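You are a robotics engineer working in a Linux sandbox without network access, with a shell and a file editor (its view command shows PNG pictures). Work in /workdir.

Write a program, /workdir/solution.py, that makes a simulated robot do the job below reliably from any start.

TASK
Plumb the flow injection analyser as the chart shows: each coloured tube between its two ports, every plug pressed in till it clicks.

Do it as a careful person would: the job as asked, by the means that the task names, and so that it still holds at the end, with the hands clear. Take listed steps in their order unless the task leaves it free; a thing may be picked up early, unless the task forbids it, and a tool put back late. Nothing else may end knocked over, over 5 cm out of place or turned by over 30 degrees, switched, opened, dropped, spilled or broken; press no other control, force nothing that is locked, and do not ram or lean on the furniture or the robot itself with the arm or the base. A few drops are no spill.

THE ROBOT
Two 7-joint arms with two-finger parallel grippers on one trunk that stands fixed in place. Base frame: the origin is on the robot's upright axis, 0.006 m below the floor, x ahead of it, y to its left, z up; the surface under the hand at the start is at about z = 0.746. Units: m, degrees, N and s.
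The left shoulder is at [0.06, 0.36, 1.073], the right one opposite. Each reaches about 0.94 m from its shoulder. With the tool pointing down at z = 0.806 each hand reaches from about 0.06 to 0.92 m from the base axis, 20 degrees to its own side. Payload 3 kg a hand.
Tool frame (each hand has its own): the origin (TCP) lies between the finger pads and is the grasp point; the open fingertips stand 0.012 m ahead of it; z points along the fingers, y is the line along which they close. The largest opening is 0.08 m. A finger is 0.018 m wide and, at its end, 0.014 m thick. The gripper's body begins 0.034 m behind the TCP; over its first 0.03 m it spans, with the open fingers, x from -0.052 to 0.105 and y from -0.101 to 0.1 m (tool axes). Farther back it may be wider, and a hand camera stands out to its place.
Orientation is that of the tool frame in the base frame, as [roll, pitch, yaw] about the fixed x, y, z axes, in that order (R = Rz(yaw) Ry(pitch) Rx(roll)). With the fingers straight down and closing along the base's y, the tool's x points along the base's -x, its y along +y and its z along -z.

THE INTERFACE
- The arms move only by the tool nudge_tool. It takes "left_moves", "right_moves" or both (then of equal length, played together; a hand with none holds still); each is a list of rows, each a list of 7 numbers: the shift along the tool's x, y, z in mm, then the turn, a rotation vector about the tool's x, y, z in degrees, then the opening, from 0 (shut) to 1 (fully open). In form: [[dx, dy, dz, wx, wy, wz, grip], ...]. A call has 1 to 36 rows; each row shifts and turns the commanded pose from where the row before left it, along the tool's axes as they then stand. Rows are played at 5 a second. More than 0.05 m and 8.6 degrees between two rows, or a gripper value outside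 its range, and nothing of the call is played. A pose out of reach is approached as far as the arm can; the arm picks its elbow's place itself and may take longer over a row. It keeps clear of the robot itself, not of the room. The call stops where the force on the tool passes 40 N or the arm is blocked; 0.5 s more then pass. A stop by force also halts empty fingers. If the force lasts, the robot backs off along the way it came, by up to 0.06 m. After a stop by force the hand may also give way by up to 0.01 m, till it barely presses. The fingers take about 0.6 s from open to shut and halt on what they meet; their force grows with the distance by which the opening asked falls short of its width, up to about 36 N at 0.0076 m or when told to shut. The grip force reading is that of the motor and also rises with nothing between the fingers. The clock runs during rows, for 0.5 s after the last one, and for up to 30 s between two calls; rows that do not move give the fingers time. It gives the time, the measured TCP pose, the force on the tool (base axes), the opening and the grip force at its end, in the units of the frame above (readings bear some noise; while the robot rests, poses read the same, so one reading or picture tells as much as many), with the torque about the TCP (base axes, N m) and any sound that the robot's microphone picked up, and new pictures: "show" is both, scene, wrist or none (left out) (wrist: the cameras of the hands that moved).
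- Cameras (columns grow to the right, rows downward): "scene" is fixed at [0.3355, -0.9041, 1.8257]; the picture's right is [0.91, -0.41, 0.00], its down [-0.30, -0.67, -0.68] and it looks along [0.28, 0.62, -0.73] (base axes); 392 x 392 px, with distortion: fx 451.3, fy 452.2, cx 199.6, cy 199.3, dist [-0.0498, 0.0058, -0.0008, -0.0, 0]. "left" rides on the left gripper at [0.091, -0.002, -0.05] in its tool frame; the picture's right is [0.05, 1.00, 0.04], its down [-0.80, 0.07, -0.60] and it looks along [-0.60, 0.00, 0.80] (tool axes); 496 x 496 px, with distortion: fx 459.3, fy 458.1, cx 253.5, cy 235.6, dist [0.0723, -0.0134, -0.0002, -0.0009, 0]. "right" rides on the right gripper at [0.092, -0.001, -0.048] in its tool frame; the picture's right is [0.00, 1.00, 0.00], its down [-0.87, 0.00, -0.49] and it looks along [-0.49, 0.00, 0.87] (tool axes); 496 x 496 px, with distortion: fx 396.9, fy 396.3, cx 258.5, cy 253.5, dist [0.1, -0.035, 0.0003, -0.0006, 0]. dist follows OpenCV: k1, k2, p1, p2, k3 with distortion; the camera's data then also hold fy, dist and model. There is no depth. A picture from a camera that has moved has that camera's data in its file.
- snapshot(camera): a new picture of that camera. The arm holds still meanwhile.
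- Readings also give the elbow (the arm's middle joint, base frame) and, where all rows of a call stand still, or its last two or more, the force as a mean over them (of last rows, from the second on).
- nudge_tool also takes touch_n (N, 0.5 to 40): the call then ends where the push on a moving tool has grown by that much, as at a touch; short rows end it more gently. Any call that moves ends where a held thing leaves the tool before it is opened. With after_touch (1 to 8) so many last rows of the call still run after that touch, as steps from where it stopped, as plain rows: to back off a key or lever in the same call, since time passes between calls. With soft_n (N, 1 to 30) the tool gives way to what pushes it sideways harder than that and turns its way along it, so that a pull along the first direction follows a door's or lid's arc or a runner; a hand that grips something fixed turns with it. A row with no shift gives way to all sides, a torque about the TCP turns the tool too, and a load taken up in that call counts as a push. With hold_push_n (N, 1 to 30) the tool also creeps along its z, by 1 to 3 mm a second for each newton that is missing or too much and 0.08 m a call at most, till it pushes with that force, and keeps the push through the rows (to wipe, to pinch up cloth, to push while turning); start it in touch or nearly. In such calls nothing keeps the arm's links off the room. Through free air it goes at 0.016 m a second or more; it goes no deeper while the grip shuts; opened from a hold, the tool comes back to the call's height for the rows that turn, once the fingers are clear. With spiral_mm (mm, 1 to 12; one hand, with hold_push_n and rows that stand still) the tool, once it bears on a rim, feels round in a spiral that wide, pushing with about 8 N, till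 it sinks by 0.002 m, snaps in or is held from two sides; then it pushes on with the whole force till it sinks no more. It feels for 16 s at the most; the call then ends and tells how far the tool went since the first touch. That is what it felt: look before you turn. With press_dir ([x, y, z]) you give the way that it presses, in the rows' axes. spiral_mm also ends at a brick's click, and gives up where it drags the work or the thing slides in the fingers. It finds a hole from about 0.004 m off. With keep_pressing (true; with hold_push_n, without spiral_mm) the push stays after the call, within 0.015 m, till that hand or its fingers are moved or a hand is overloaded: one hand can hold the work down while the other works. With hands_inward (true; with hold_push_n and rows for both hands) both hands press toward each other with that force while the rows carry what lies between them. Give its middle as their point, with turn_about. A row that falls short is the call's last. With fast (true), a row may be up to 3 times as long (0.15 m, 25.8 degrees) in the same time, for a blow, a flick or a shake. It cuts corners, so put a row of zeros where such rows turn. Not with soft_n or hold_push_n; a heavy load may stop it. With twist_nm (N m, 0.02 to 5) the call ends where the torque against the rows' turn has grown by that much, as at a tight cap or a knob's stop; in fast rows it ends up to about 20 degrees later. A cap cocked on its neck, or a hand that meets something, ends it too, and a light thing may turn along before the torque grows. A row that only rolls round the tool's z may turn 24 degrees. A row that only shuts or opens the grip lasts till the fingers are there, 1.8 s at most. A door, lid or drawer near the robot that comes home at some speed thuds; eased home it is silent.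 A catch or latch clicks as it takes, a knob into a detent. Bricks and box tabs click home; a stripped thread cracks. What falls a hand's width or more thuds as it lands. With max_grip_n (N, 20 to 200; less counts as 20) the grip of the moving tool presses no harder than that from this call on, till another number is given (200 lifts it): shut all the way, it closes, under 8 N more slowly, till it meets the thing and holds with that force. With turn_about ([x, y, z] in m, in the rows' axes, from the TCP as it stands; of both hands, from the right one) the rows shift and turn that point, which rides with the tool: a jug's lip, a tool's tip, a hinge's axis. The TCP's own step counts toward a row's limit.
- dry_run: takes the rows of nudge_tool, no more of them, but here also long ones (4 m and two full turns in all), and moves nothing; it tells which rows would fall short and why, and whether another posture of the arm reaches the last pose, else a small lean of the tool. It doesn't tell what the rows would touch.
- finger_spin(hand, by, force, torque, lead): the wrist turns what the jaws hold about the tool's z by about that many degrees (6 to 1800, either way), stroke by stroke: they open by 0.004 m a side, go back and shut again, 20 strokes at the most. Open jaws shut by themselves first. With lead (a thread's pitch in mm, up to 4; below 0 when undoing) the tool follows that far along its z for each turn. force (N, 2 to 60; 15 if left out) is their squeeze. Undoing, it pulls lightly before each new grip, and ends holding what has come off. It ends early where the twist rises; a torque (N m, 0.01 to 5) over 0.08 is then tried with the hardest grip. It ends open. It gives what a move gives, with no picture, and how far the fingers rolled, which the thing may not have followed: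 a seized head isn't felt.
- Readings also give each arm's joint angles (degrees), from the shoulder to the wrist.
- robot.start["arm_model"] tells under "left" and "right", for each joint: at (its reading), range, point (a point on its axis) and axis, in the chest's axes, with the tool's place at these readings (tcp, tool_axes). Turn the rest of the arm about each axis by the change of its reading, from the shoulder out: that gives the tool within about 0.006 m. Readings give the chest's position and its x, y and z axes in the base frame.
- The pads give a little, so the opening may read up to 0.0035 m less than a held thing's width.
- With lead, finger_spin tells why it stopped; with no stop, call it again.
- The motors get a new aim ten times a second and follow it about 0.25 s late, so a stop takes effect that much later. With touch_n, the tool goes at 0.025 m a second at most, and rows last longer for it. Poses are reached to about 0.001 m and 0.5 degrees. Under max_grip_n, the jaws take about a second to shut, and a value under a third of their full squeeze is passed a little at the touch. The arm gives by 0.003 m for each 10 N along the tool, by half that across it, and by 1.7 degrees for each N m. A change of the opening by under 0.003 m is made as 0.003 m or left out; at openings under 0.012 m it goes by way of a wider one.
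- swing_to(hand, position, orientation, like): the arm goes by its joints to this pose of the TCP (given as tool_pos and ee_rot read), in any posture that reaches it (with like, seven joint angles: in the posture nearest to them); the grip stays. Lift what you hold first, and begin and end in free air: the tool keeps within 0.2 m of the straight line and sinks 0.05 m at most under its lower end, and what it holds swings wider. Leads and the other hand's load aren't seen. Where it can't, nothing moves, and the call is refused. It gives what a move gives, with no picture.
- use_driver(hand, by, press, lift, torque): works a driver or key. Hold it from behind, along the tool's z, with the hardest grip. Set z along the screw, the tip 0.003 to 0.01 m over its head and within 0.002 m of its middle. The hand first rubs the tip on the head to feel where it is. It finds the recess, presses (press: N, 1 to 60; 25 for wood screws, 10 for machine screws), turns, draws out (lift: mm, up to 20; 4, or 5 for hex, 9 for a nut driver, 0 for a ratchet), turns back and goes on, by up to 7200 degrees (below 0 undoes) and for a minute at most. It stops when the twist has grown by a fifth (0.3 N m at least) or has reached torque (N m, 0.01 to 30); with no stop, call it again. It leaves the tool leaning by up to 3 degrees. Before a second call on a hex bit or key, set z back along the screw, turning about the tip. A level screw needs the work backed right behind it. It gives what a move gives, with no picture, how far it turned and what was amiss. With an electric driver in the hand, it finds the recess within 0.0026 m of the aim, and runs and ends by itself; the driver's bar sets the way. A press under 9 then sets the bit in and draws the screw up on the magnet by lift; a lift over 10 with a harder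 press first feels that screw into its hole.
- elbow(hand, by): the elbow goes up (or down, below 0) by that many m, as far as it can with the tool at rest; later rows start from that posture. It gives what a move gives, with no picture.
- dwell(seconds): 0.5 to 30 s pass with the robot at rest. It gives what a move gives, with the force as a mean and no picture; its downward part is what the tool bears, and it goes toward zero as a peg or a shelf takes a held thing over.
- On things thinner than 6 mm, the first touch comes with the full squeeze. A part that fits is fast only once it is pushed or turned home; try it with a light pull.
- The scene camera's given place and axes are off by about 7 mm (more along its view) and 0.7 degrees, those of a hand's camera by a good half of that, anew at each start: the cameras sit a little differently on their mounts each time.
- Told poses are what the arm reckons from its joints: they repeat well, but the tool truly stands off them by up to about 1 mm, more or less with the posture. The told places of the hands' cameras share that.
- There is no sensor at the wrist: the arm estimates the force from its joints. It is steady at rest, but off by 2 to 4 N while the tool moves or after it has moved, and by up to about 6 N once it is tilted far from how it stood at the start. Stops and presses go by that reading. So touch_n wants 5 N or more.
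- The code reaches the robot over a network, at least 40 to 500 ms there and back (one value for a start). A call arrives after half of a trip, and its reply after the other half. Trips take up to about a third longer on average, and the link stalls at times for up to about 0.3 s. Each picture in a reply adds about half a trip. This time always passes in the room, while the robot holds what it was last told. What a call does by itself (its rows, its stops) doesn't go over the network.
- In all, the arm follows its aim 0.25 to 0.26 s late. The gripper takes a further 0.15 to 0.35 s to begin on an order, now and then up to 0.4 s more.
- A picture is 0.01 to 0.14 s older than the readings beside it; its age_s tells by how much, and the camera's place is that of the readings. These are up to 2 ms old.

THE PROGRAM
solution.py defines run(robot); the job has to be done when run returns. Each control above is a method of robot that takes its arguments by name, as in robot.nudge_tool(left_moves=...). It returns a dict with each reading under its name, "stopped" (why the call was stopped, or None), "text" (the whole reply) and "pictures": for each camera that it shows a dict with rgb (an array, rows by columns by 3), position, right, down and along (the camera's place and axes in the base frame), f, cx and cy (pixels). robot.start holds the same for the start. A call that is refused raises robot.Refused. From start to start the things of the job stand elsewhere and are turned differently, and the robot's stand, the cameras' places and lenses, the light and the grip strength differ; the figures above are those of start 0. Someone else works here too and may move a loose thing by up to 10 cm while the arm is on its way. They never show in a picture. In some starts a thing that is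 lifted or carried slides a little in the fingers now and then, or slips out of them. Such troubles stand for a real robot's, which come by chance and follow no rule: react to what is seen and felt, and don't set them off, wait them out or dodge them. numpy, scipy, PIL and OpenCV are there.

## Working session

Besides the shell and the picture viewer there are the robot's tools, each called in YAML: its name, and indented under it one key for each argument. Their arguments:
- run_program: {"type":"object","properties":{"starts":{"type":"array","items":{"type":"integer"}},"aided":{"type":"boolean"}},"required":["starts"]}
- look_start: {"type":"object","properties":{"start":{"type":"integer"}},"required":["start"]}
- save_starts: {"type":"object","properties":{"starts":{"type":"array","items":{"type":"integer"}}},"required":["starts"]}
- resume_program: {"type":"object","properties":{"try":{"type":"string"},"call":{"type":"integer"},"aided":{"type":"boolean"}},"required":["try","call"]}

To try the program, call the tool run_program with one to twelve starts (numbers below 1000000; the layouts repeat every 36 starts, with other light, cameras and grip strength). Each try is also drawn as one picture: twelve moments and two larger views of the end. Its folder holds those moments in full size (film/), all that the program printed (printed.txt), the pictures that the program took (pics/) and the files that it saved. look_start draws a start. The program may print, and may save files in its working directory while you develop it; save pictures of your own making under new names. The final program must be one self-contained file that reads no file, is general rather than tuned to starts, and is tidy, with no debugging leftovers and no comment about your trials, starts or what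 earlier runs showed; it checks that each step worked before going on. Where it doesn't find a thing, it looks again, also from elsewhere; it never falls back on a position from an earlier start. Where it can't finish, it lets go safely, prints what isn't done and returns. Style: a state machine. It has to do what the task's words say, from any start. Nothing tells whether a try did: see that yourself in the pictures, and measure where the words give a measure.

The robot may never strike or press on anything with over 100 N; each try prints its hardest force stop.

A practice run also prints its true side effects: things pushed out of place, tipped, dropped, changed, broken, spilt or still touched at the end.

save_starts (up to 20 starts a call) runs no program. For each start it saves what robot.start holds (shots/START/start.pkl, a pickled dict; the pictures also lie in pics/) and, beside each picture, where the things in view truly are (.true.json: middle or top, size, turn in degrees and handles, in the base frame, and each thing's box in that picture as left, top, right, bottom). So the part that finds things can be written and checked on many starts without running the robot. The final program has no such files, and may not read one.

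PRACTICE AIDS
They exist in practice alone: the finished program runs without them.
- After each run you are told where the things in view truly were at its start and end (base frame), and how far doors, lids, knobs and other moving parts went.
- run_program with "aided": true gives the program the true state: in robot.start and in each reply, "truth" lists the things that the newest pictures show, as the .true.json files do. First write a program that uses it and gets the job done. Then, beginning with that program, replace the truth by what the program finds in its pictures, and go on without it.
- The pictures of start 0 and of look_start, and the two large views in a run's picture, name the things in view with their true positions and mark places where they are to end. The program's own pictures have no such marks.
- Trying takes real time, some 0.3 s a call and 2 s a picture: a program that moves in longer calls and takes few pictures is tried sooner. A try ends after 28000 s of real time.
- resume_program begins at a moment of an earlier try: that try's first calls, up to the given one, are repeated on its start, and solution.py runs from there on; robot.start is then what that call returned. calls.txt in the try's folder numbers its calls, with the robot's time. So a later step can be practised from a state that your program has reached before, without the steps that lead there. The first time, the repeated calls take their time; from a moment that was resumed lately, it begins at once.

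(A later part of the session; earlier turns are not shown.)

```bash
cd /workdir && sed -n 296,532p src/i_job.py
```

```text
        if len(self.holds) == 2:
            return self.bring_first if ready else self.change_hands
        if self.can_offer(hand, hold, self.plan):
            return self.hand_over
        if self.seated:
            return self.bring_second if ready else self.put_down
        return self.catch

    def take_stock(self):
        """After a setback: feels what the hands still hold. A step that keeps failing gets a fresh grip."""
        rig = self.rig
        rig.call("dwell", seconds=1.0)
        for hand in sorted(HANDS, key=rig.width):
            if hand in self.holds and self.grips(hand, self.holds[hand]):
                continue
            if list(self.holds) == [hand] and self.grips(hand, self.holds[hand]._replace(kind="tube")):
                self.holds[hand] = self.holds[hand]._replace(kind="tube")
            else:
                self.withdraw(hand)
        if not self.links:
            return self.survey if self.panel is None else self.study_chart
        if self.colour is None:
            return self.inspect
        lowest = min((rig.pose(hand).p[2] for hand in self.holds), default=np.inf)
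        if lowest < self.panel.z + 0.12 and not self.seated:
            with contextlib.suppress(Setback):
                rig.go({hand: rig.pose(hand).shifted(0.12 * UP) for hand in HANDS})
        if self.holds and max(self.streaks.values()) >= TRIES_A_STEP:
            self.streaks.clear()
            return self.put_down
        return self.choose

    # ------------------------------------------------------------ taking a tube up

    def grasps(self, witness, plugs):
        """Ways to take the lying tube, each as (cost, (what is gripped, hold))."""
        scale = self.panel.scale
        for plug in plugs:
            plug = levelled(plug)
            for slant, skew in itertools.product((10, 5, 0), (0, -15, 15)):
                hold = Hold("front", front_grip(slant, scale), TUBE_LENGTH)
                yield (10 - slant) / 15 + abs(skew) / 25, (plug.turned(EX, skew), hold)
            places = [(0.8, plug, "body", 0.006, TUBE_LENGTH)]
            places += [(2.5 + count / 25, place, "tube", 0.01, TUBE_LENGTH - 0.005 * (count + 2))
                       for count, place in enumerate(trace_tube(witness, plug, 0.1))][3::2]
            for (cost, place, kind, depth, hang), slant, way, skew in itertools.product(
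                    places, (0, 10, -15, 20, -30, -42), (0, 180), (0, -18, 18, -36, 36)):
                grip = Pose(np.zeros(3), turn(EX, way)).then(cross_grip(0.0, slant, depth))
                cost += (slant / 25) ** 2 + way / 360 + (skew / 22) ** (2 if kind == "tube" else 4)
                yield cost, (place.turned(EX, skew), Hold(kind, grip, hang))

    def landing(self, place, hold):
        """The tool's pose for a grasp, with the fingertips just on what the thing lies on."""
        tool = place.then(hold.grip)
        ground = max(self.panel.z if self.panel.covers(place.p) else self.panel.table, place.p[2] - 0.014)
        lowest = tool.out([[-0.009, 0, FINGERTIP], [0.009, 0, FINGERTIP]])[:, 2].min()
        return tool.backed((lowest - ground) / tool.R[2, 2])

    def clutter(self, witness):
        """A picture that is bright where this view shows a tube, a plug or a plug's white tip."""
        palette, rgb = self.palettes[witness.view.hand], witness.rgb
        around = cv2.medianBlur(rgb.mean(-1).astype(np.uint8), 25) + np.float32(1)
        tips = ndimage.maximum_filter(np.clip((rgb.mean(-1) / around - 1.3) / 0.2, 0, 1), 5)
        return np.max([tips, *(palette.likeness(rgb, colour, 0.65 * np.median(rgb)) for colour in COLOURS)], axis=0)

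    def best_grasp(self, witness, plugs):
        """A grasp with room for the fingers and the palm, away from where a grasp has just failed."""
        rig, hand, clutter = self.rig, witness.view.hand, self.clutter(witness)
        balls = [(*place + up * UP, BODY_RADIUS) for place in self.plugged_places() for up in (0.007, 0.015, 0.023)]
        # Of a lying plug only the core counts, as it rolls aside from a graze.
        balls = np.array(balls + [(*plug.backed(along).p, 0.002) for plug in plugs for along in (-0.008, 0.008)])

        def strain(option):
            tool = self.landing(*option)
            covered = witness.view.sample(tool.out(SOLES), clutter).mean(1)
            cost = np.sum(5 * covered + 40 * covered ** 3)
            cost += 3 * sum(norm(tool.p - fumble) < 0.01 for fumble in self.fumbles)
            cost += 20 * (arm_body(rig.chains[hand], rig.joints(hand), tool, PICK_OPENING).clearance(balls) < 0.003)
            return cost + rig.strain({hand: tool}, PICK_OPENING)

        options = [(cost + self.best_plan(hand, grasp[1]).cost, grasp) for cost, grasp in self.grasps(witness, plugs)]
        grasp = rig.cheapest(options, strain)[1]
        if grasp is None:
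            raise Setback("the tube can't be reached")
        return grasp

    def pick(self):
        """Takes the tube off the table, by the front of a plug if that can be done."""
        rig, place = self.rig, self.lying.pop(self.colour)
        hand = "left" if place[1] > 0 else "right"
        outward = bearing(place - rig.chains[hand].points[0])
        far = self.witness(self.view_of(hand, place, outward - 100 * SIDE[hand], 18, 0.32))
        plugs = [fit.plug for fit in self.lying_plugs(far)]
        if not plugs:
            self.decoys = [*self.decoys[-2:], place]
            raise Setback("the tube isn't where it seemed to lie")
        self.lying[self.colour] = plugs[0].backed(0.02).p
        place, hold = self.best_grasp(far, plugs)
        rig.asked[hand] = PICK_OPENING
        rig.travel({hand: self.landing(place, hold).shifted(0.045 * UP)}, rig.floor + 0.19)
        near = self.witness(rig.look(hand))
        plug = min(plugs, key=lambda plug: norm(plug.p - place.p))
        if hold.kind == "tube":
            across = place.out(np.outer(np.linspace(-0.005, 0.005, 11), EY))
            there = near.view.sample(across[None], near.image)[..., 0].max() > 0.4
        else:
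            fit = locate([near, far], plug, ON_TABLE, 0.0007)
            there = fit.scores[0] > SURE
            place, plug = levelled(fit.plug).then(levelled(plug).inverse().then(place)), fit.plug
        if not there:
            raise Setback("the tube has been moved")
        tool = self.landing(place, hold)
        self.fumbles.append(tool.p)
        rig.move(hand, tool.shifted(0.004 * UP), touch_n=12)
        if rig.shift(hand, tool.p - 0.003 * UP - rig.pose(hand).p, CREEP, touch_n=6):
            rig.shift(hand, 0.0003 * UP, CREEP)
        if hold.kind != "tube":
            place = place.turned(EY, np.degrees(np.arcsin(plug.R[2, 2])))
            grip = place.inverse().then(rig.pose(hand))
            hold = hold._replace(grip=Pose(grip.p * [1, 0, 1], grip.R))
        self.close_on(hand, hold)
        self.plan, self.fumbles = None, []
        del self.lying[self.colour]
        rig.move(hand, tool.shifted(0.02 * UP))
        over = Pose(np.mean([plug.p for plug in plugs], axis=0) - 0.04 * heading(outward), tool.R)
        stops = rig.chains[hand].way(over.at_height(rig.floor + 0.25), self.rest(hand), np.linspace(0, 1, 9))
        rig.travel(rig.cheapest(enumerate({hand: stop} for stop in stops), rig.strain)[1])
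        return self.choose

    # ------------------------------------------------------------ from hand to hand

    def catch(self):
        """The free hand takes the hanging plug by its front; a tube that has kept a bend is turned to suit."""
        rig = self.rig
        (holder, hold), = self.holds.items()
        catcher, side = OTHER[holder], SIDE[holder]
        toward_camera = outlet(hold)[0] > 0
        R = fingers_down(50 * side, -20) if toward_camera else fingers_down(-90 * side, -5)
        top = Pose(self.planner.clearing + [0.02, 0.0, 0.11], R)
        under = top.out([0.04 if toward_camera else -0.03, 0, 0]) - hold.hang * UP
        slant = SPREAD_APART + (max(self.plan.seats[int(hold.kind == "rear")].slant, 0)
                                if catcher == self.plan.helper else 0)
        grip = front_grip(slant, self.panel.scale)
        aside, ready = (Pose(under, fingers_down(yaw * side)).then(grip) for yaw in (115, 85))
        rig.asked[catcher] = 0.04
        rig.travel({holder: top, catcher: aside.backed(0.13)}, self.cruise() - 0.08)
        witnesses = [self.witness(rig.look(catcher), kind=AirWitness)]
        rig.travel({catcher: ready.backed(0.12)})
        witnesses.insert(0, self.witness(rig.look(catcher), kind=AirWitness))
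        fit = find_hanging(witnesses, top.p, hold.hang)
        if fit is None:
            raise Setback("no plug hangs from the hand")
        plug, skew, poses = self.plan_catch(holder, fit.plug, ready, grip)
        rig.travel({**poses, catcher: poses[catcher].backed(0.1)})
        plug = self.sight_hanging(catcher, poses[catcher].backed(0.04), plug)
        rig.move(catcher, plug.turned(EX, skew).then(grip))
        self.close_on(catcher, Hold("front", grip, TUBE_LENGTH))
        return self.choose

    def plan_catch(self, holder, hanging, ready, grip):
        """Where the holder best brings the hanging plug, the grip's skew, and both hands' poses then."""
        rig, catcher, top = self.rig, OTHER[holder], self.rig.pose(holder)
        easy = heading(100 * SIDE[holder]) + (ready.R[2, 2] - 0.5) * UP
        options = []
        for spin, roll, part in itertools.product(range(-180, 180, 30), range(-90, 91, 15), (0, 1)):
            motion = Pose(top.p, turn(UP, spin)).then(Pose(-top.p, np.eye(3)))
            motion = motion.shifted(part * (ready.p + 0.02 * UP - motion.out(hanging.p)))
            plug = motion.then(hanging)
            plug = Pose(plug.p, frame(plug.R[:, 2], -ready.R[:, 2])).turned(UP, roll)
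            for skew in (0, -12, 12):
                tool = plug.turned(EX, skew).then(grip)
                cost = abs(spin) / 50 + abs(skew) / 30 + part / 2 + norm(ready.step_to(tool)[3:]) / 40
                if tool.R[2, 2] < ready.R[2, 2] + 0.15 and angle_between(tool.R[:, 2], easy) < 50:
                    options.append((cost, (plug, skew, {holder: motion.then(top), catcher: tool})))
        best = rig.cheapest(options, lambda option: max(
            rig.strain({**option[2], catcher: option[2][catcher].backed(back)}) for back in (0.0, 0.1)))[1]
        if best is None:
            raise Setback("the hanging plug can't be reached")
        return best

    def sight_hanging(self, hand, near, guess):
        """The hanging plug's pose, seen from beside this pose and from it; the views agree once it hangs still."""
        for _ in range(3):
            witnesses = []
            for asides in ((0.045, -0.045, 0.0), (0.0,)):
                self.rig.go(*({hand: near.shifted(aside * SIDE[hand] * near.R[:, 1])} for aside in asides))
                witnesses.insert(0, self.witness(self.rig.look(hand), kind=AirWitness))
            fit = fit_plug(witnesses, guess, SWUNG, 4)
            if fit.scores[0] > SURE and min(fit.scores) > max(fit.scores) - 0.3:
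                if way_round(witnesses, fit.plug) < BACK_TO_FRONT:
                    raise Setback("the plug hangs the other way round")
                return sharpen(witnesses, fit.plug, 0.0007)
        raise Setback("the hanging plug has swung away")

    def side_by_side(self, holder, wanted):
        """Stops that bring the hand that caught the lower plug round to these poses, shifted into the clearing."""
        rig, catcher = self.rig, OTHER[holder]
        place = self.planner.clearing - 0.04 * UP - 0.06 * SIDE[holder] * EY
        goals = {hand: pose.shifted(place - wanted[catcher].p) for hand, pose in wanted.items()}
        drop = rig.pose(holder).p[2] - rig.pose(catcher).p[2]
        if drop < 0.08:
            return [rig.stance().poses, goals]
        halfway = {hand: rig.chains[hand].way(rig.pose(hand), pose, 0.5)[0] for hand, pose in goals.items()}
        aside = unit((wanted[catcher].p - wanted[holder].p) * [1, 1, 0]) - 0.5 * UP
        halfway[catcher] = Pose(halfway[holder].p + min(0.62 * self.holds[holder].hang, 0.12) * aside,
                                halfway[catcher].R)
        return [halfway, goals]

    def change_hands(self):
        """The hand that caught the lower plug lifts it, and the first hand lets its end down."""
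        rig = self.rig
        (holder, hold), (catcher, _) = self.holds.items()
        side, options = SIDE[holder], []
        apart, rise = (np.interp(hold.hang, (0.1, 0.2), ends) for ends in ((0.075, 0.115), (-0.025, 0.04)))
        for spin, lower in itertools.product(range(-150, 151, 30), (0.0, 0.025)):
            wanted = {holder: Pose(np.zeros(3), turn(UP, spin) @ rig.pose(holder).R),
                      catcher: Pose(np.array([0.0, -apart * side, rise - lower]), fingers_down(75 * side, 60))}
            astray = angle_between(wanted[holder].out(outlet(hold)), -side * EY)
            options.append((abs(spin) / 80 + (astray / 60) ** 2 + 20 * lower, self.side_by_side(holder, wanted)))
        stops = rig.cheapest(options, lambda stops: rig.strain(stops[-1], 0.04))[1]
        if stops is None:
            raise Setback("the hands can't stand side by side")
        self.carry(stops[-1], stops[:-1])
        self.let_go(holder, 0.04)
        rig.travel({holder: rig.pose(holder).shifted([0, 0.1 * side, 0.07]),
                    catcher: rig.pose(catcher).at_height(self.cruise())})
        return self.choose

    def hand_over(self):
        """The helper offers its plug, and the fitter takes it from behind."""
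        rig, plan = self.rig, self.plan
        fitter, helper = plan.fitter, plan.helper
        slant = self.rear_slant(self.holds[helper], plan)
        meeting = self.planner.meeting(fitter, self.holds[helper].grip, slant, *self.seated)[1]
        if meeting is None:
            raise Setback("the hands can't meet")
        plug, offering = meeting
```

```bash
cd /workdir && cat src/d_plug.py src/c_colour.py
```

```text
# ---------------------------------------------------------------- plugs

# A plug's frame sits in the middle of its body, with z toward the tip.
BODY_RADIUS, BODY_HALF = 0.00675, 0.011
TIP_RADIUS, TIP_LENGTH = 0.0021, 0.009

Fit = namedtuple("Fit", "plug score scores")
SURE = 0.42  # the score from which a fit is believed
BACK_TO_FRONT = -0.25  # the way_round from which a fit is taken to be reversed
UNSEEN = 0.25  # the score of a mark that a fit has moved out of sight
LYING, NEARBY, SWUNG = (0.0005, 0.0015, 0.0015, 3, 8), (0.003, 0.003, 0.003, 15, 15), (0.005, 0.005, 0.004, 8, 8)
WORK_AREA = np.array([(0.2, -0.75), (0.97, 0.75)])


def outline_marks():
    """Marks on a plug's outline: place along it, radius, angle round it, and which end (0: a side)."""
    tip = BODY_HALF + TIP_LENGTH
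    marks = [(t, BODY_RADIUS, a, 0) for t in np.linspace(-0.85, 0.85, 8) * BODY_HALF for a in (0, 180)]
    marks += [(end * (BODY_HALF - 0.0001), BODY_RADIUS - 0.0002, a, end)
              for end in (-1, 1) for a in (20, 36, 50, 63, 117, 130, 144, 160)]
    marks += [(tip - t, TIP_RADIUS, a, 0) for t in (0.0015, 0.003, 0.006) for a in (0, 180)]
    marks += [(tip - 0.0002, TIP_RADIUS - 0.0004, a, 1) for a in (35, 70, 90, 110, 145)]
    return np.array(marks).T


MARKS = outline_marks()
ON_TIP = MARKS[1] <= TIP_RADIUS
FRONT_RIM, REAR_RIM = (MARKS[3] == 1) & ~ON_TIP, MARKS[3] == -1


class Witness:
    """Judges by one view how well a plug of one colour fits at given poses."""

    def __init__(self, view, palette, colour, scale):
        self.view, self.scale, self.black = view, scale, colour == "black"
        self.rgb = rgb = cv2.GaussianBlur(view.rgb.astype(np.float32), (0, 0), 0.7)
        like = palette.likeness(rgb, colour, np.median(rgb))
        self.image = np.dstack([like, np.log(rgb + 12.0)])

    def blobs(self, distance):
        """A picture that is bright where there is a patch of the colour as thick as a plug this far away."""
        size = BODY_RADIUS * self.view.focal[0] / distance
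        like = self.image[..., 0]
        return cv2.GaussianBlur(like, (0, 0), 0.7 * size) - cv2.GaussianBlur(like, (0, 0), 2.2 * size)

    def outline(self, middles, axes, marks=MARKS):
        """For each pose, the marks' places and their outward directions across the line of sight."""
        along, radius, angle, end = marks[:, :, None]
        axes = axes[:, None]
        cores = middles[:, None] + axes * along * self.scale
        sight = unit(cores - self.view.eye.p)
        facing = (sight * axes).sum(-1, keepdims=True)
        side, away, ahead = unit(np.cross(axes, sight)), unit(sight - facing * axes), unit(axes - facing * sight)
        cos, sin = np.cos(np.radians(angle)), np.sin(np.radians(angle)) * end
        places = cores + radius * self.scale * (cos * side - sin * np.sign(facing) * away)
        return places, unit(cos * (np.abs(facing) + 0.05) * side + sin * ahead)

    def weights(self, middle, axis):
        """Which marks can be judged: those in the picture and neither behind a hand nor behind the plug."""
        places, outward = (part[0] for part in self.outline(middle[None], axis[None]))
        eye, face = self.view.eye.p, middle + BODY_HALF * self.scale * axis
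        seen = self.view.shows(places, 3.0)
        if (face - eye) @ axis > 0:
            on_face = eye + (places - eye) * ((face - eye) @ axis / ((places - eye) @ axis))[:, None]
            seen &= ~ON_TIP | (norm(on_face - face) > BODY_RADIUS * self.scale + 0.001)
        for body in self.view.bodies:
            seen &= ~body.hides(eye, places - 0.001 * outward)
            if self.black:
                seen &= ON_TIP | ~body.hides(eye, eye + 1.5 * (places + 0.001 * outward - eye), PADS)
        return seen.astype(float)

    def across(self, places, outward, blur, rim=0.0, on_tip=ON_TIP):
        """The likeness inside and outside each mark, and how brightness and tint change across it."""
        blur = max(blur, 1.3 * norm(places[0, 0] - self.view.eye.p) / self.view.focal[0])
        inner, outer = (self.view.sample(places + outward * np.where(on_tip, way * min(blur, 0.0016), by)[:, None],
                                         self.image) for way, by in ((-1, -blur - rim), (1, blur)))
        change = outer[..., 1:] - inner[..., 1:]
        contrast = change.mean(-1)
        return inner, outer, contrast, 2 * norm(change - contrast[..., None])

    def on_body(self, inner, outer, contrast, tint):
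        if self.black:
            return np.tanh((np.maximum(contrast, -0.5 * contrast) + tint) / 0.35) * (0.3 + 0.7 * inner[..., 0])
        return inner[..., 0] - outer[..., 0]

    def near_rim(self, middles, axes, face, blur, rim=0.0):
        """The scores of a face's marks if that face is so glossy that the colour ends at its near rim."""
        places, inward = self.outline(middles, axes, MARKS[:, face] * np.c_[[1, 1, -1, 1]])
        return self.on_body(*self.across(places, -inward, blur, rim, ON_TIP[face]))

    def judge(self, middles, axes, blur):
        """For each pose and mark, how much the picture changes across the outline as it should."""
        inner, outer, contrast, tint = self.across(*self.outline(middles, axes), blur)
        tip = (1 - inner[..., 0]) * np.maximum(np.tanh(np.abs(contrast) / 0.35), outer[..., 0])
        if self.black:
            light = inner[..., 1:].mean(-1)
            paler = np.clip((light - light[:, ~ON_TIP].mean(1, keepdims=True) - 0.15) / 0.45, 0, 1)
            tip = paler * np.tanh(np.abs(contrast) / 0.25) * 1.3 - 0.3
        return np.where(ON_TIP, tip, self.on_body(inner, outer, contrast, tint))

    def tail(self, plug):
        """How well a thin line of the colour shows, up to 1, that leaves the rear of a plug at this pose."""
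        boot = plug.backed(BODY_HALF * self.scale + 0.004).p
        strip = level_grid((0.004, 0.019), (-0.0035, 0.004), 0.0, 0.0035)
        fan = np.array([strip.reshape(-1, 3) @ turn(UP, angle) for angle in range(-72, 73, 4)])
        seen = self.view.sample(Pose(boot, frame(boot - self.view.eye.p, -plug.R[:, 2])).out(fan), self.image)
        seen = seen.reshape(len(fan), *strip.shape[:2], -1)
        marked = -seen[..., 1:].mean(-1) / 0.3 if self.black else seen[..., 0]
        ridge = np.clip(marked[..., 1] - marked[..., ::2].max(-1), 0, seen[..., 1, 0])
        return float(ridge.mean(1).max())

    def screened(self, place):
        """Whether a part of the robot could pass for the plug at this place."""
        ray = self.view.eye.p + np.outer(np.arange(0.06, 0.9, 0.005), unit(place - self.view.eye.p))
        return self.black and any(body.clearance(np.pad(ray, ((0, 0), (0, 1)))) < 0 for body in self.view.bodies)

    def pixels(self, plug):
        return self.view.project(self.outline(plug.p[None], plug.R[None, :, 2])[0][0])

    def edges(self, plug, reach):
        """For each mark, the picture's edge within `reach` pixels: its place, its normal and its weight."""
        places, outward = (part[0] for part in self.outline(plug.p[None], plug.R[None, :, 2]))
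        pixels = self.view.project(places)
        normals = unit(self.view.project(places + 0.0005 * outward) - pixels)
        offsets = np.arange(-60, 61) / 10
        lines = np.clip(pixels[:, None] + offsets[:, None] * normals[:, None], -10, 2000).astype(np.float32)
        profiles = cv2.remap(self.rgb, lines[..., 0], lines[..., 1], cv2.INTER_CUBIC, borderMode=cv2.BORDER_REPLICATE)
        slopes = norm(ndimage.gaussian_filter1d(profiles, 3, axis=1, order=1)) * 10
        crests = slopes * (slopes == ndimage.maximum_filter1d(slopes, 9, axis=1))
        crests = crests / (crests + 8) * np.exp(-(offsets / reach) ** 2)
        weights = crests.max(1) * self.weights(plug.p, plug.R[:, 2])
        return pixels + offsets[crests.argmax(1), None] * normals, normals, weights


class GlossWitness(Witness):
    """For a black plug seen from behind, supposing that its rear face mirrors a light."""

    def judge(self, middles, axes, blur):
        scores = super().judge(middles, axes, blur)
        scores[:, REAR_RIM] = self.near_rim(middles, axes, REAR_RIM, min(blur, 0.0012))
        return scores


class AirWitness(Witness):
    """For a hanging plug, whose front face may mirror the floor."""

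    def on_body(self, inner, outer, contrast, tint):
        if self.black:
            return super().on_body(inner, outer, contrast, tint)
        edge = np.tanh((np.maximum(contrast, -0.5 * contrast) + tint) / 0.35)
        return 0.7 * inner[..., 0] + 0.3 * edge * np.tanh(4 * inner[..., 0]) - 1.1 * outer[..., 0]

    def judge(self, middles, axes, blur):
        if self.black:
            return super().judge(middles, axes, blur)
        inner, outer, contrast, tint = self.across(*self.outline(middles, axes), blur, 0.0005)
        tip = (1 - inner[..., 0]) * np.maximum(np.tanh((np.abs(contrast) + tint) / 0.25), 0.8 * outer[..., 0])
        scores = np.where(ON_TIP, tip, self.on_body(inner, outer, contrast, tint))
        mirrored = self.near_rim(middles, axes, FRONT_RIM, blur, 0.0005)
        scores[:, FRONT_RIM] = np.maximum(scores[:, FRONT_RIM], 0.9 * mirrored)
        return scores


def way_round(witnesses, plug):
    """Near 1 if these views show the tube at the plug's rear, near -1 if they show it at the other end."""
    return np.mean([witness.tail(plug) - witness.tail(plug.turned(EX, 180)) for witness in witnesses])


def fit_plug(witnesses, guess, spread, seeds=1):
    """The plug's pose that suits the views best, searched round a guess.

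    `spread` tells how unsure the guess is: along its x, y and z, and in its lean toward x and y.
    Where the views disagree a little, as the arms do, the first one is trusted.
    """
    rng = np.random.default_rng(0)
    spread = np.array([*spread[:3], *np.radians(spread[3:]), 0.0007])
    grain = np.array([1, 1, 1, 1 / BODY_HALF, 1 / BODY_HALF, 1]) / spread
    sights = [guess.p - witness.view.eye.p for witness in witnesses]
    slacks = unit(np.cross(sights[0], sights))
    expected = max(sum(witness.weights(guess.p, guess.R[:, 2]).sum() for witness in witnesses), 15.0)

    def poses(u):
        by = np.atleast_2d(u) * spread
        return guess.out(by[:, :3]), unit(np.column_stack([by[:, 3:5], np.ones(len(by))])) @ guess.R.T, by[:, 5:]

    def judge(u, about, blur):
        (middle,), (axis,), _ = poses(about)
        middles, axes, loose = poses(u)
        weights = [witness.weights(middle, axis) for witness in witnesses]
        sums = np.array([witness.judge(middles + loose * slack, axes, blur) @ weight
                         for witness, slack, weight in zip(witnesses, slacks, weights)])
        counts = np.sum(weights, axis=1)
        hidden = max(expected - counts.sum(), 0.0)
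        doubt = (0.004 * u * u + np.maximum(np.abs(u) - 3.5, 0) ** 2).sum(-1)
        return (sums.sum(0) + UNSEEN * hidden) / (counts.sum() + hidden) - doubt, sums / np.maximum(counts, 10)[:, None]

    def refine(mean):
        cover = np.diag(np.minimum(0.003 * grain, 1.0) ** 2)
        for blur in np.geomspace(0.003, 0.0001, 16):
            u = rng.multivariate_normal(mean, cover, 160)
            best = u[np.argsort(judge(u, mean, blur)[0])[-20:]]
            cover = 0.3 * cover + 0.8 * (best - mean).T @ (best - mean) / len(best)
            mean = best.mean(0)
        (score,), scores = judge(mean, mean, 0.0008)
        (middle,), (axis,), _ = poses(mean)
        return Fit(Pose(middle, frame(axis, guess.R[:, 0])), float(score), scores[:, 0])

    starts = [np.zeros(6)]
    if seeds > 1:
        u = rng.normal(size=(1500 * seeds, 6)) * [1, 1, 1, 0.6, 0.6, 0]
        u = u[np.argsort(-judge(u, starts[0], 0.004)[0])]
        while len(starts) < seeds and len(u):
            starts.append(u[0])
            u = u[norm((u - u[0]) / grain) > 0.01]
    return max(map(refine, starts), key=lambda fit: fit.score)


def sharpen(witnesses, plug, slack):
    """Sets a roughly fitted plug on the pictures' edges; the later views may be off by about `slack`."""
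    def posed(x):
        return Pose(plug.out(0.002 * x[:3]), frame(plug.R @ [0.1 * x[3], 0.1 * x[4], 1.0], plug.R[:, 0]))

    def misses(x):
        out = [x]
        for later, witness, (pixels, normals, weights) in zip(range(len(edges)), witnesses, edges):
            seen = witness.pixels(posed(x).shifted(slack * x[5:8] * bool(later)))
            out.append((((seen - pixels) * normals).sum(1) + 0.2 * x[8 + later]) * weights / 0.4)
        return np.concatenate(out)

    x = np.zeros(8 + len(witnesses))
    for reach in (4.0, 2.5, 1.5):
        edges = [witness.edges(posed(x), reach) for witness in witnesses]
        x = least_squares(misses, x, loss="cauchy", f_scale=reach / 1.5, max_nfev=20).x
    return posed(x)


def locate(witnesses, guess, spreads, slack):
    """Fits a plug closely round a guess; if that fits badly, farther round it."""
    fit = fit_plug(witnesses, guess, spreads[0])
    if fit.score < 0.6:
        fit = max(fit, fit_plug(witnesses, guess, spreads[1], 4), key=lambda other: other.score + 0.14 * (other is fit))
    return fit._replace(plug=sharpen(witnesses, fit.plug, slack))


def find_lying(witness, panel, screens, decoys):
    """The plugs of the witness's colour that lie on the table or on the panel, the surest first.

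    Places behind the screens and near the decoys are passed over.
    """
    view, scale = witness.view, witness.scale
    spots = peaks(witness.blobs(view.eye.p[2] - panel.table), 0.18, 11)
    if not len(spots):
        return []
    low, high = (view.onto(spots[:, ::-1], z + BODY_RADIUS * scale) for z in (panel.table, panel.z))
    places = np.where(panel.covers(high)[:, None], high, low)
    usable = np.all((places[:, :2] > WORK_AREA[0]) & (places[:, :2] < WORK_AREA[1]), axis=1)
    usable &= cdist(places, np.reshape(decoys, (-1, 3))).min(1, initial=1.0) > 0.05
    for body in (*view.bodies, *screens):
        usable &= ~body.hides(view.eye.p, places)
    shifts = level_grid((-0.008, 0.009), (-0.008, 0.009), 0.0, 0.002).reshape(-1, 3)
    shifts, axes = map(np.array, zip(*itertools.product(shifts, map(heading, range(0, 360, 12)))))
    guesses = []
    for place in places[usable]:
        scores = witness.judge(place + shifts, axes, 0.002).mean(1)
        guesses.append((scores.max(), place + shifts[scores.argmax()], axes[scores.argmax()]))
    found = []
    for _, place, axis in sorted(guesses, key=lambda guess: -guess[0])[:5]:
        fit = max((fit_plug([witness], Pose(place, frame(way * axis, UP)), LYING) for way in (1, -1)),
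                  key=lambda fit: fit.score + 0.005 * len(trace_tube(witness, fit.plug, 0.05)))
        tube = len(trace_tube(witness, fit.plug, 0.1))
        if fit.score > SURE and tube > 1 and all(norm(fit.plug.p - known.plug.p) > 0.01 for known in found):
            found.append(fit._replace(score=fit.score + 0.015 * tube))
    found.sort(key=lambda fit: -fit.score)
    return [fit for fit in found if norm(fit.plug.p - found[0].plug.p) < 0.23 and fit.score > found[0].score - 0.3][:2]


def find_hanging(witnesses, holder, hang):
    """The plug, lying any way, that these views show in the air under the holder's fingers; or None.

    One with a tube at its rear is preferred, one that points down, and one that is low, as far as the tube can hang.
    """
    rng = np.random.default_rng(0)
    layers = [level_grid((-0.12, 0.12), (-0.12, 0.12), z, 0.004) for z in np.arange(-0.27, -0.03, 0.004)]
    grid = holder + np.array(layers)
    flat = grid.reshape(len(grid), -1, 3)
    likely = np.min([witness.view.sample(flat, witness.blobs(norm(holder - 0.16 * UP - witness.view.eye.p)))
                     * witness.view.shows(flat) for witness in witnesses], axis=0).reshape(grid.shape[:3])
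    likely *= norm(grid - holder) > 0.06

    def in_the_open(place):
        return (all(witness.view.shows(place, 25) for witness in witnesses)
                and not all(witness.screened(place) for witness in witnesses))

    def merit(fit):
        drop = min(holder[2] - fit.plug.p[2], hang)
        return fit.score + 0.5 * way_round(witnesses, fit.plug) + 3 * drop - 0.06 * fit.plug.R[2, 2]

    guesses = []
    spots = [spot for spot in map(tuple, peaks(likely, 0.1, 5)) if in_the_open(grid[spot])]
    for spot in sorted(spots, key=lambda spot: -likely[spot])[:20]:
        places, axes = grid[spot] + 0.003 * rng.normal(size=(2500, 3)), unit(rng.normal(size=(2500, 3)) - 0.5 * UP)
        scores = sum(witness.judge(places, axes, 0.0025).mean(1) for witness in witnesses)
        guesses.append((scores.max(), places[scores.argmax()], axes[scores.argmax()]))
    fits = [fit_plug(witnesses, Pose(place, frame(way * axis, EX)), NEARBY)
            for _, place, axis in sorted(guesses, key=lambda guess: -guess[0])[:4] for way in (1, -1)]
    fits = [fit for fit in fits if fit.score > SURE and norm(fit.plug.p - holder) > 0.05 and in_the_open(fit.plug.p)]
    return max(fits, key=merit, default=None)


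def find_crossing(witnesses, port, plug):
    """The level direction in which to push away a tube that these views show between port and plug; or None."""
    disc = level_grid((-0.009, 0.01), (-0.009, 0.01), 0.0, 0.001)
    heights = np.arange(0.0015, max(plug.p[2] - BODY_HALF - port[2], 0.005), 0.001)
    space = port + disc[norm(disc) < BODY_RADIUS + 0.002] + np.outer(heights, UP)[:, None]
    filled = np.ones(space.shape[:2], bool)
    for witness in witnesses:
        held = cv2.convexHull(np.int32(witness.pixels(plug)[~ON_TIP].round()))
        beside = cv2.fillConvexPoly(witness.image[..., 0].copy(), held, 0)
        filled &= (witness.view.sample(space, beside) > 0.5) & witness.view.shows(space)
    if filled.sum() < 15:
        return None
    offsets = (space[filled] - port)[:, :2]
    across = np.linalg.eigh(np.cov(offsets.T))[1][:, 0]
    return bearing(across * np.copysign(1, across @ offsets.mean(0)))


def trace_tube(witness, plug, length):
    """Poses along the lying tube from this plug on, 5 mm apart, as far as it shows."""
    place, way = plug.backed(BODY_HALF + 0.006).p, bearing(-plug.R[:, 2])
    lowest = plug.p[2] - BODY_RADIUS + 0.0018
    ahead = np.array([0.003, 0.006, 0.009, 0.012])[:, None]
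    poses = []
    while 0.005 * len(poses) < length:
        ways = way + np.arange(-36, 37, 3)
        lines = place + ahead * np.array([heading(way) for way in ways])[:, None]
        seen = witness.view.sample(lines, witness.image)[..., 0].mean(1)
        seen -= seen.min()
        if seen.max() < 0.1 or not witness.view.shows(lines).all():
            break
        way = np.average(ways, weights=seen ** 4)
        place = place + 0.005 * heading(way) - UP * min(0.0007, place[2] - lowest)
        poses.append(Pose(place, frame(-heading(way), UP)))
    return poses


# ---------------------------------------------------------------- colours and the chart

# Hue, how far the hue may stray, and saturation, under white light.
TINTS = {
    "red": (1, 12, 0.7),
    "orange": (21, 12, 0.78),
    "yellow": (45, 13, 0.8),
    "green": (139, 40, 0.6),
    "blue": (228, 20, 0.68),
    "purple": (263, 22, 0.58),
}
COLOURS = (*TINTS, "black")


def chroma(rgb):
    """Colour without brightness, as a complex number: mixes of two colours lie on a line."""
    return rgb @ np.exp(2j * np.pi * np.arange(3) / 3) / (rgb.sum(-1) + 0.03)


class Palette:
    """How one camera shows the tubes' colours; learnt from the panel and the table."""

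    def __init__(self, views, panel):
        top = panel.pose.out(level_grid((-0.07, 0.07), (-0.15, 0.15), 0.0, 0.003))
        table = level_grid((0.3, 0.85), (-0.55, 0.55), panel.table, 0.01)
        white, ground = (np.concatenate([view.sample(grid)[view.shows(grid)] for view in views])
                         for grid in (top, table))
        self.white = np.percentile(white, 60, axis=0)
        self.ground = chroma(np.median(ground[ground.mean(1) < 0.75 * self.white.mean()], 0) / self.white)

    def likeness(self, rgb, colour, level):
        """0 to 1 for each pixel; black is judged against the brightness `level`."""
        rgb = np.asarray(rgb, np.float32)
        away = chroma(rgb / self.white) - self.ground
        if colour == "black":
            dark = np.clip((0.95 - rgb.mean(-1) / level) / 0.35, 0, 1)
            return (dark * np.clip((0.16 - np.abs(away)) / 0.05, 0, 1)).astype(np.float32)
        hue, stray, saturation = TINTS[colour]
        pure = cv2.cvtColor(np.float32([[[hue, saturation, 0.7]]]), cv2.COLOR_HSV2RGB)[0, 0]
        share = away / (chroma(pure) - self.ground)
        same_hue = 1 / (1 + (np.degrees(np.angle(share)) / stray) ** 6)
        return (np.clip((np.abs(share) - 0.15) / 0.5, 0, 1) * same_hue).astype(np.float32)


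CHART_PITCH = np.array([0.066, 0.08])
CHART_HALF = np.array([0.16, 0.217, 0.004])
CHART_SLOPE, CHART_MIDDLE = 60.0, 0.137


def chart_pose(middle, yaw):
    """The chart's frame: like the panel's, but raised by the chart's slope."""
    return Pose(np.array(middle, float), turn(UP, yaw) @ turn(EY, -CHART_SLOPE))


def read_chart(view, palette, panel):
    """Gives each colour's two ports and the chart's pose and half size; None if this view won't do."""
    step = 0.002
    plane = chart_pose([0.97, 0.0, panel.table + CHART_MIDDLE], 0.0)
    grid = level_grid((-0.2, 0.2), (-0.45, 0.45), 0.0, step)
    shade = view.sample(plane.out(grid)).min(-1)
    disc = np.tanh((np.hypot(*np.mgrid[-9:10, -9:10]) * step - 0.0115) / step).astype(np.float32)
    score = cv2.matchTemplate(np.pad(shade, 9, mode="edge"), disc, cv2.TM_CCOEFF_NORMED)
    dots = np.array([grid[i, j] for i, j in peaks(score * view.shows(plane.out(grid), 5), 0.6, 15)])
    pattern = fit_pattern(dots, CHART_PITCH, 0.03)
    if pattern is None:
        return None
    miss, index = cKDTree(dots).query([pattern.port(port) for port in PORTS])
    dots = plane.out(dots[index])
    around = level_grid((-0.003, 0.004), (-0.003, 0.004), 0.0, 0.003).reshape(-1, 3) @ plane.R.T
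    inks = view.sample(dots[:, None] + around).mean(1) / palette.white
    hue, saturation, value = cv2.cvtColor(np.float32([inks]), cv2.COLOR_RGB2HSV)[0].T
    unlike = [np.abs(wrap(hue - tint[0])) + 90 * (saturation * value < 0.15) for tint in TINTS.values()]
    unlike = np.repeat([*unlike, 200 * saturation * value], 2, axis=0)
    slots, chosen = linear_sum_assignment(unlike)
    if miss.max() > 0.025 or unlike[slots, chosen].max() > 25:
        return None
    links = {colour: (PORTS[chosen[2 * i]], PORTS[chosen[2 * i + 1]]) for i, colour in enumerate(COLOURS)}
    pattern = Panel([0, 0, 0, 0, *CHART_PITCH])
    printed = np.array([pattern.port(port) for port in PORTS])

    def standing(x):
        return chart_pose([x[0], x[1], panel.table + CHART_MIDDLE * x[3]], x[2])

    x = least_squares(lambda x: (view.project(standing(x).out(printed * x[3])) - view.project(dots)).ravel(),
                      [*plane.p[:2], 0.0, 1.0]).x
    return links, standing(x), CHART_HALF * x[3]
```

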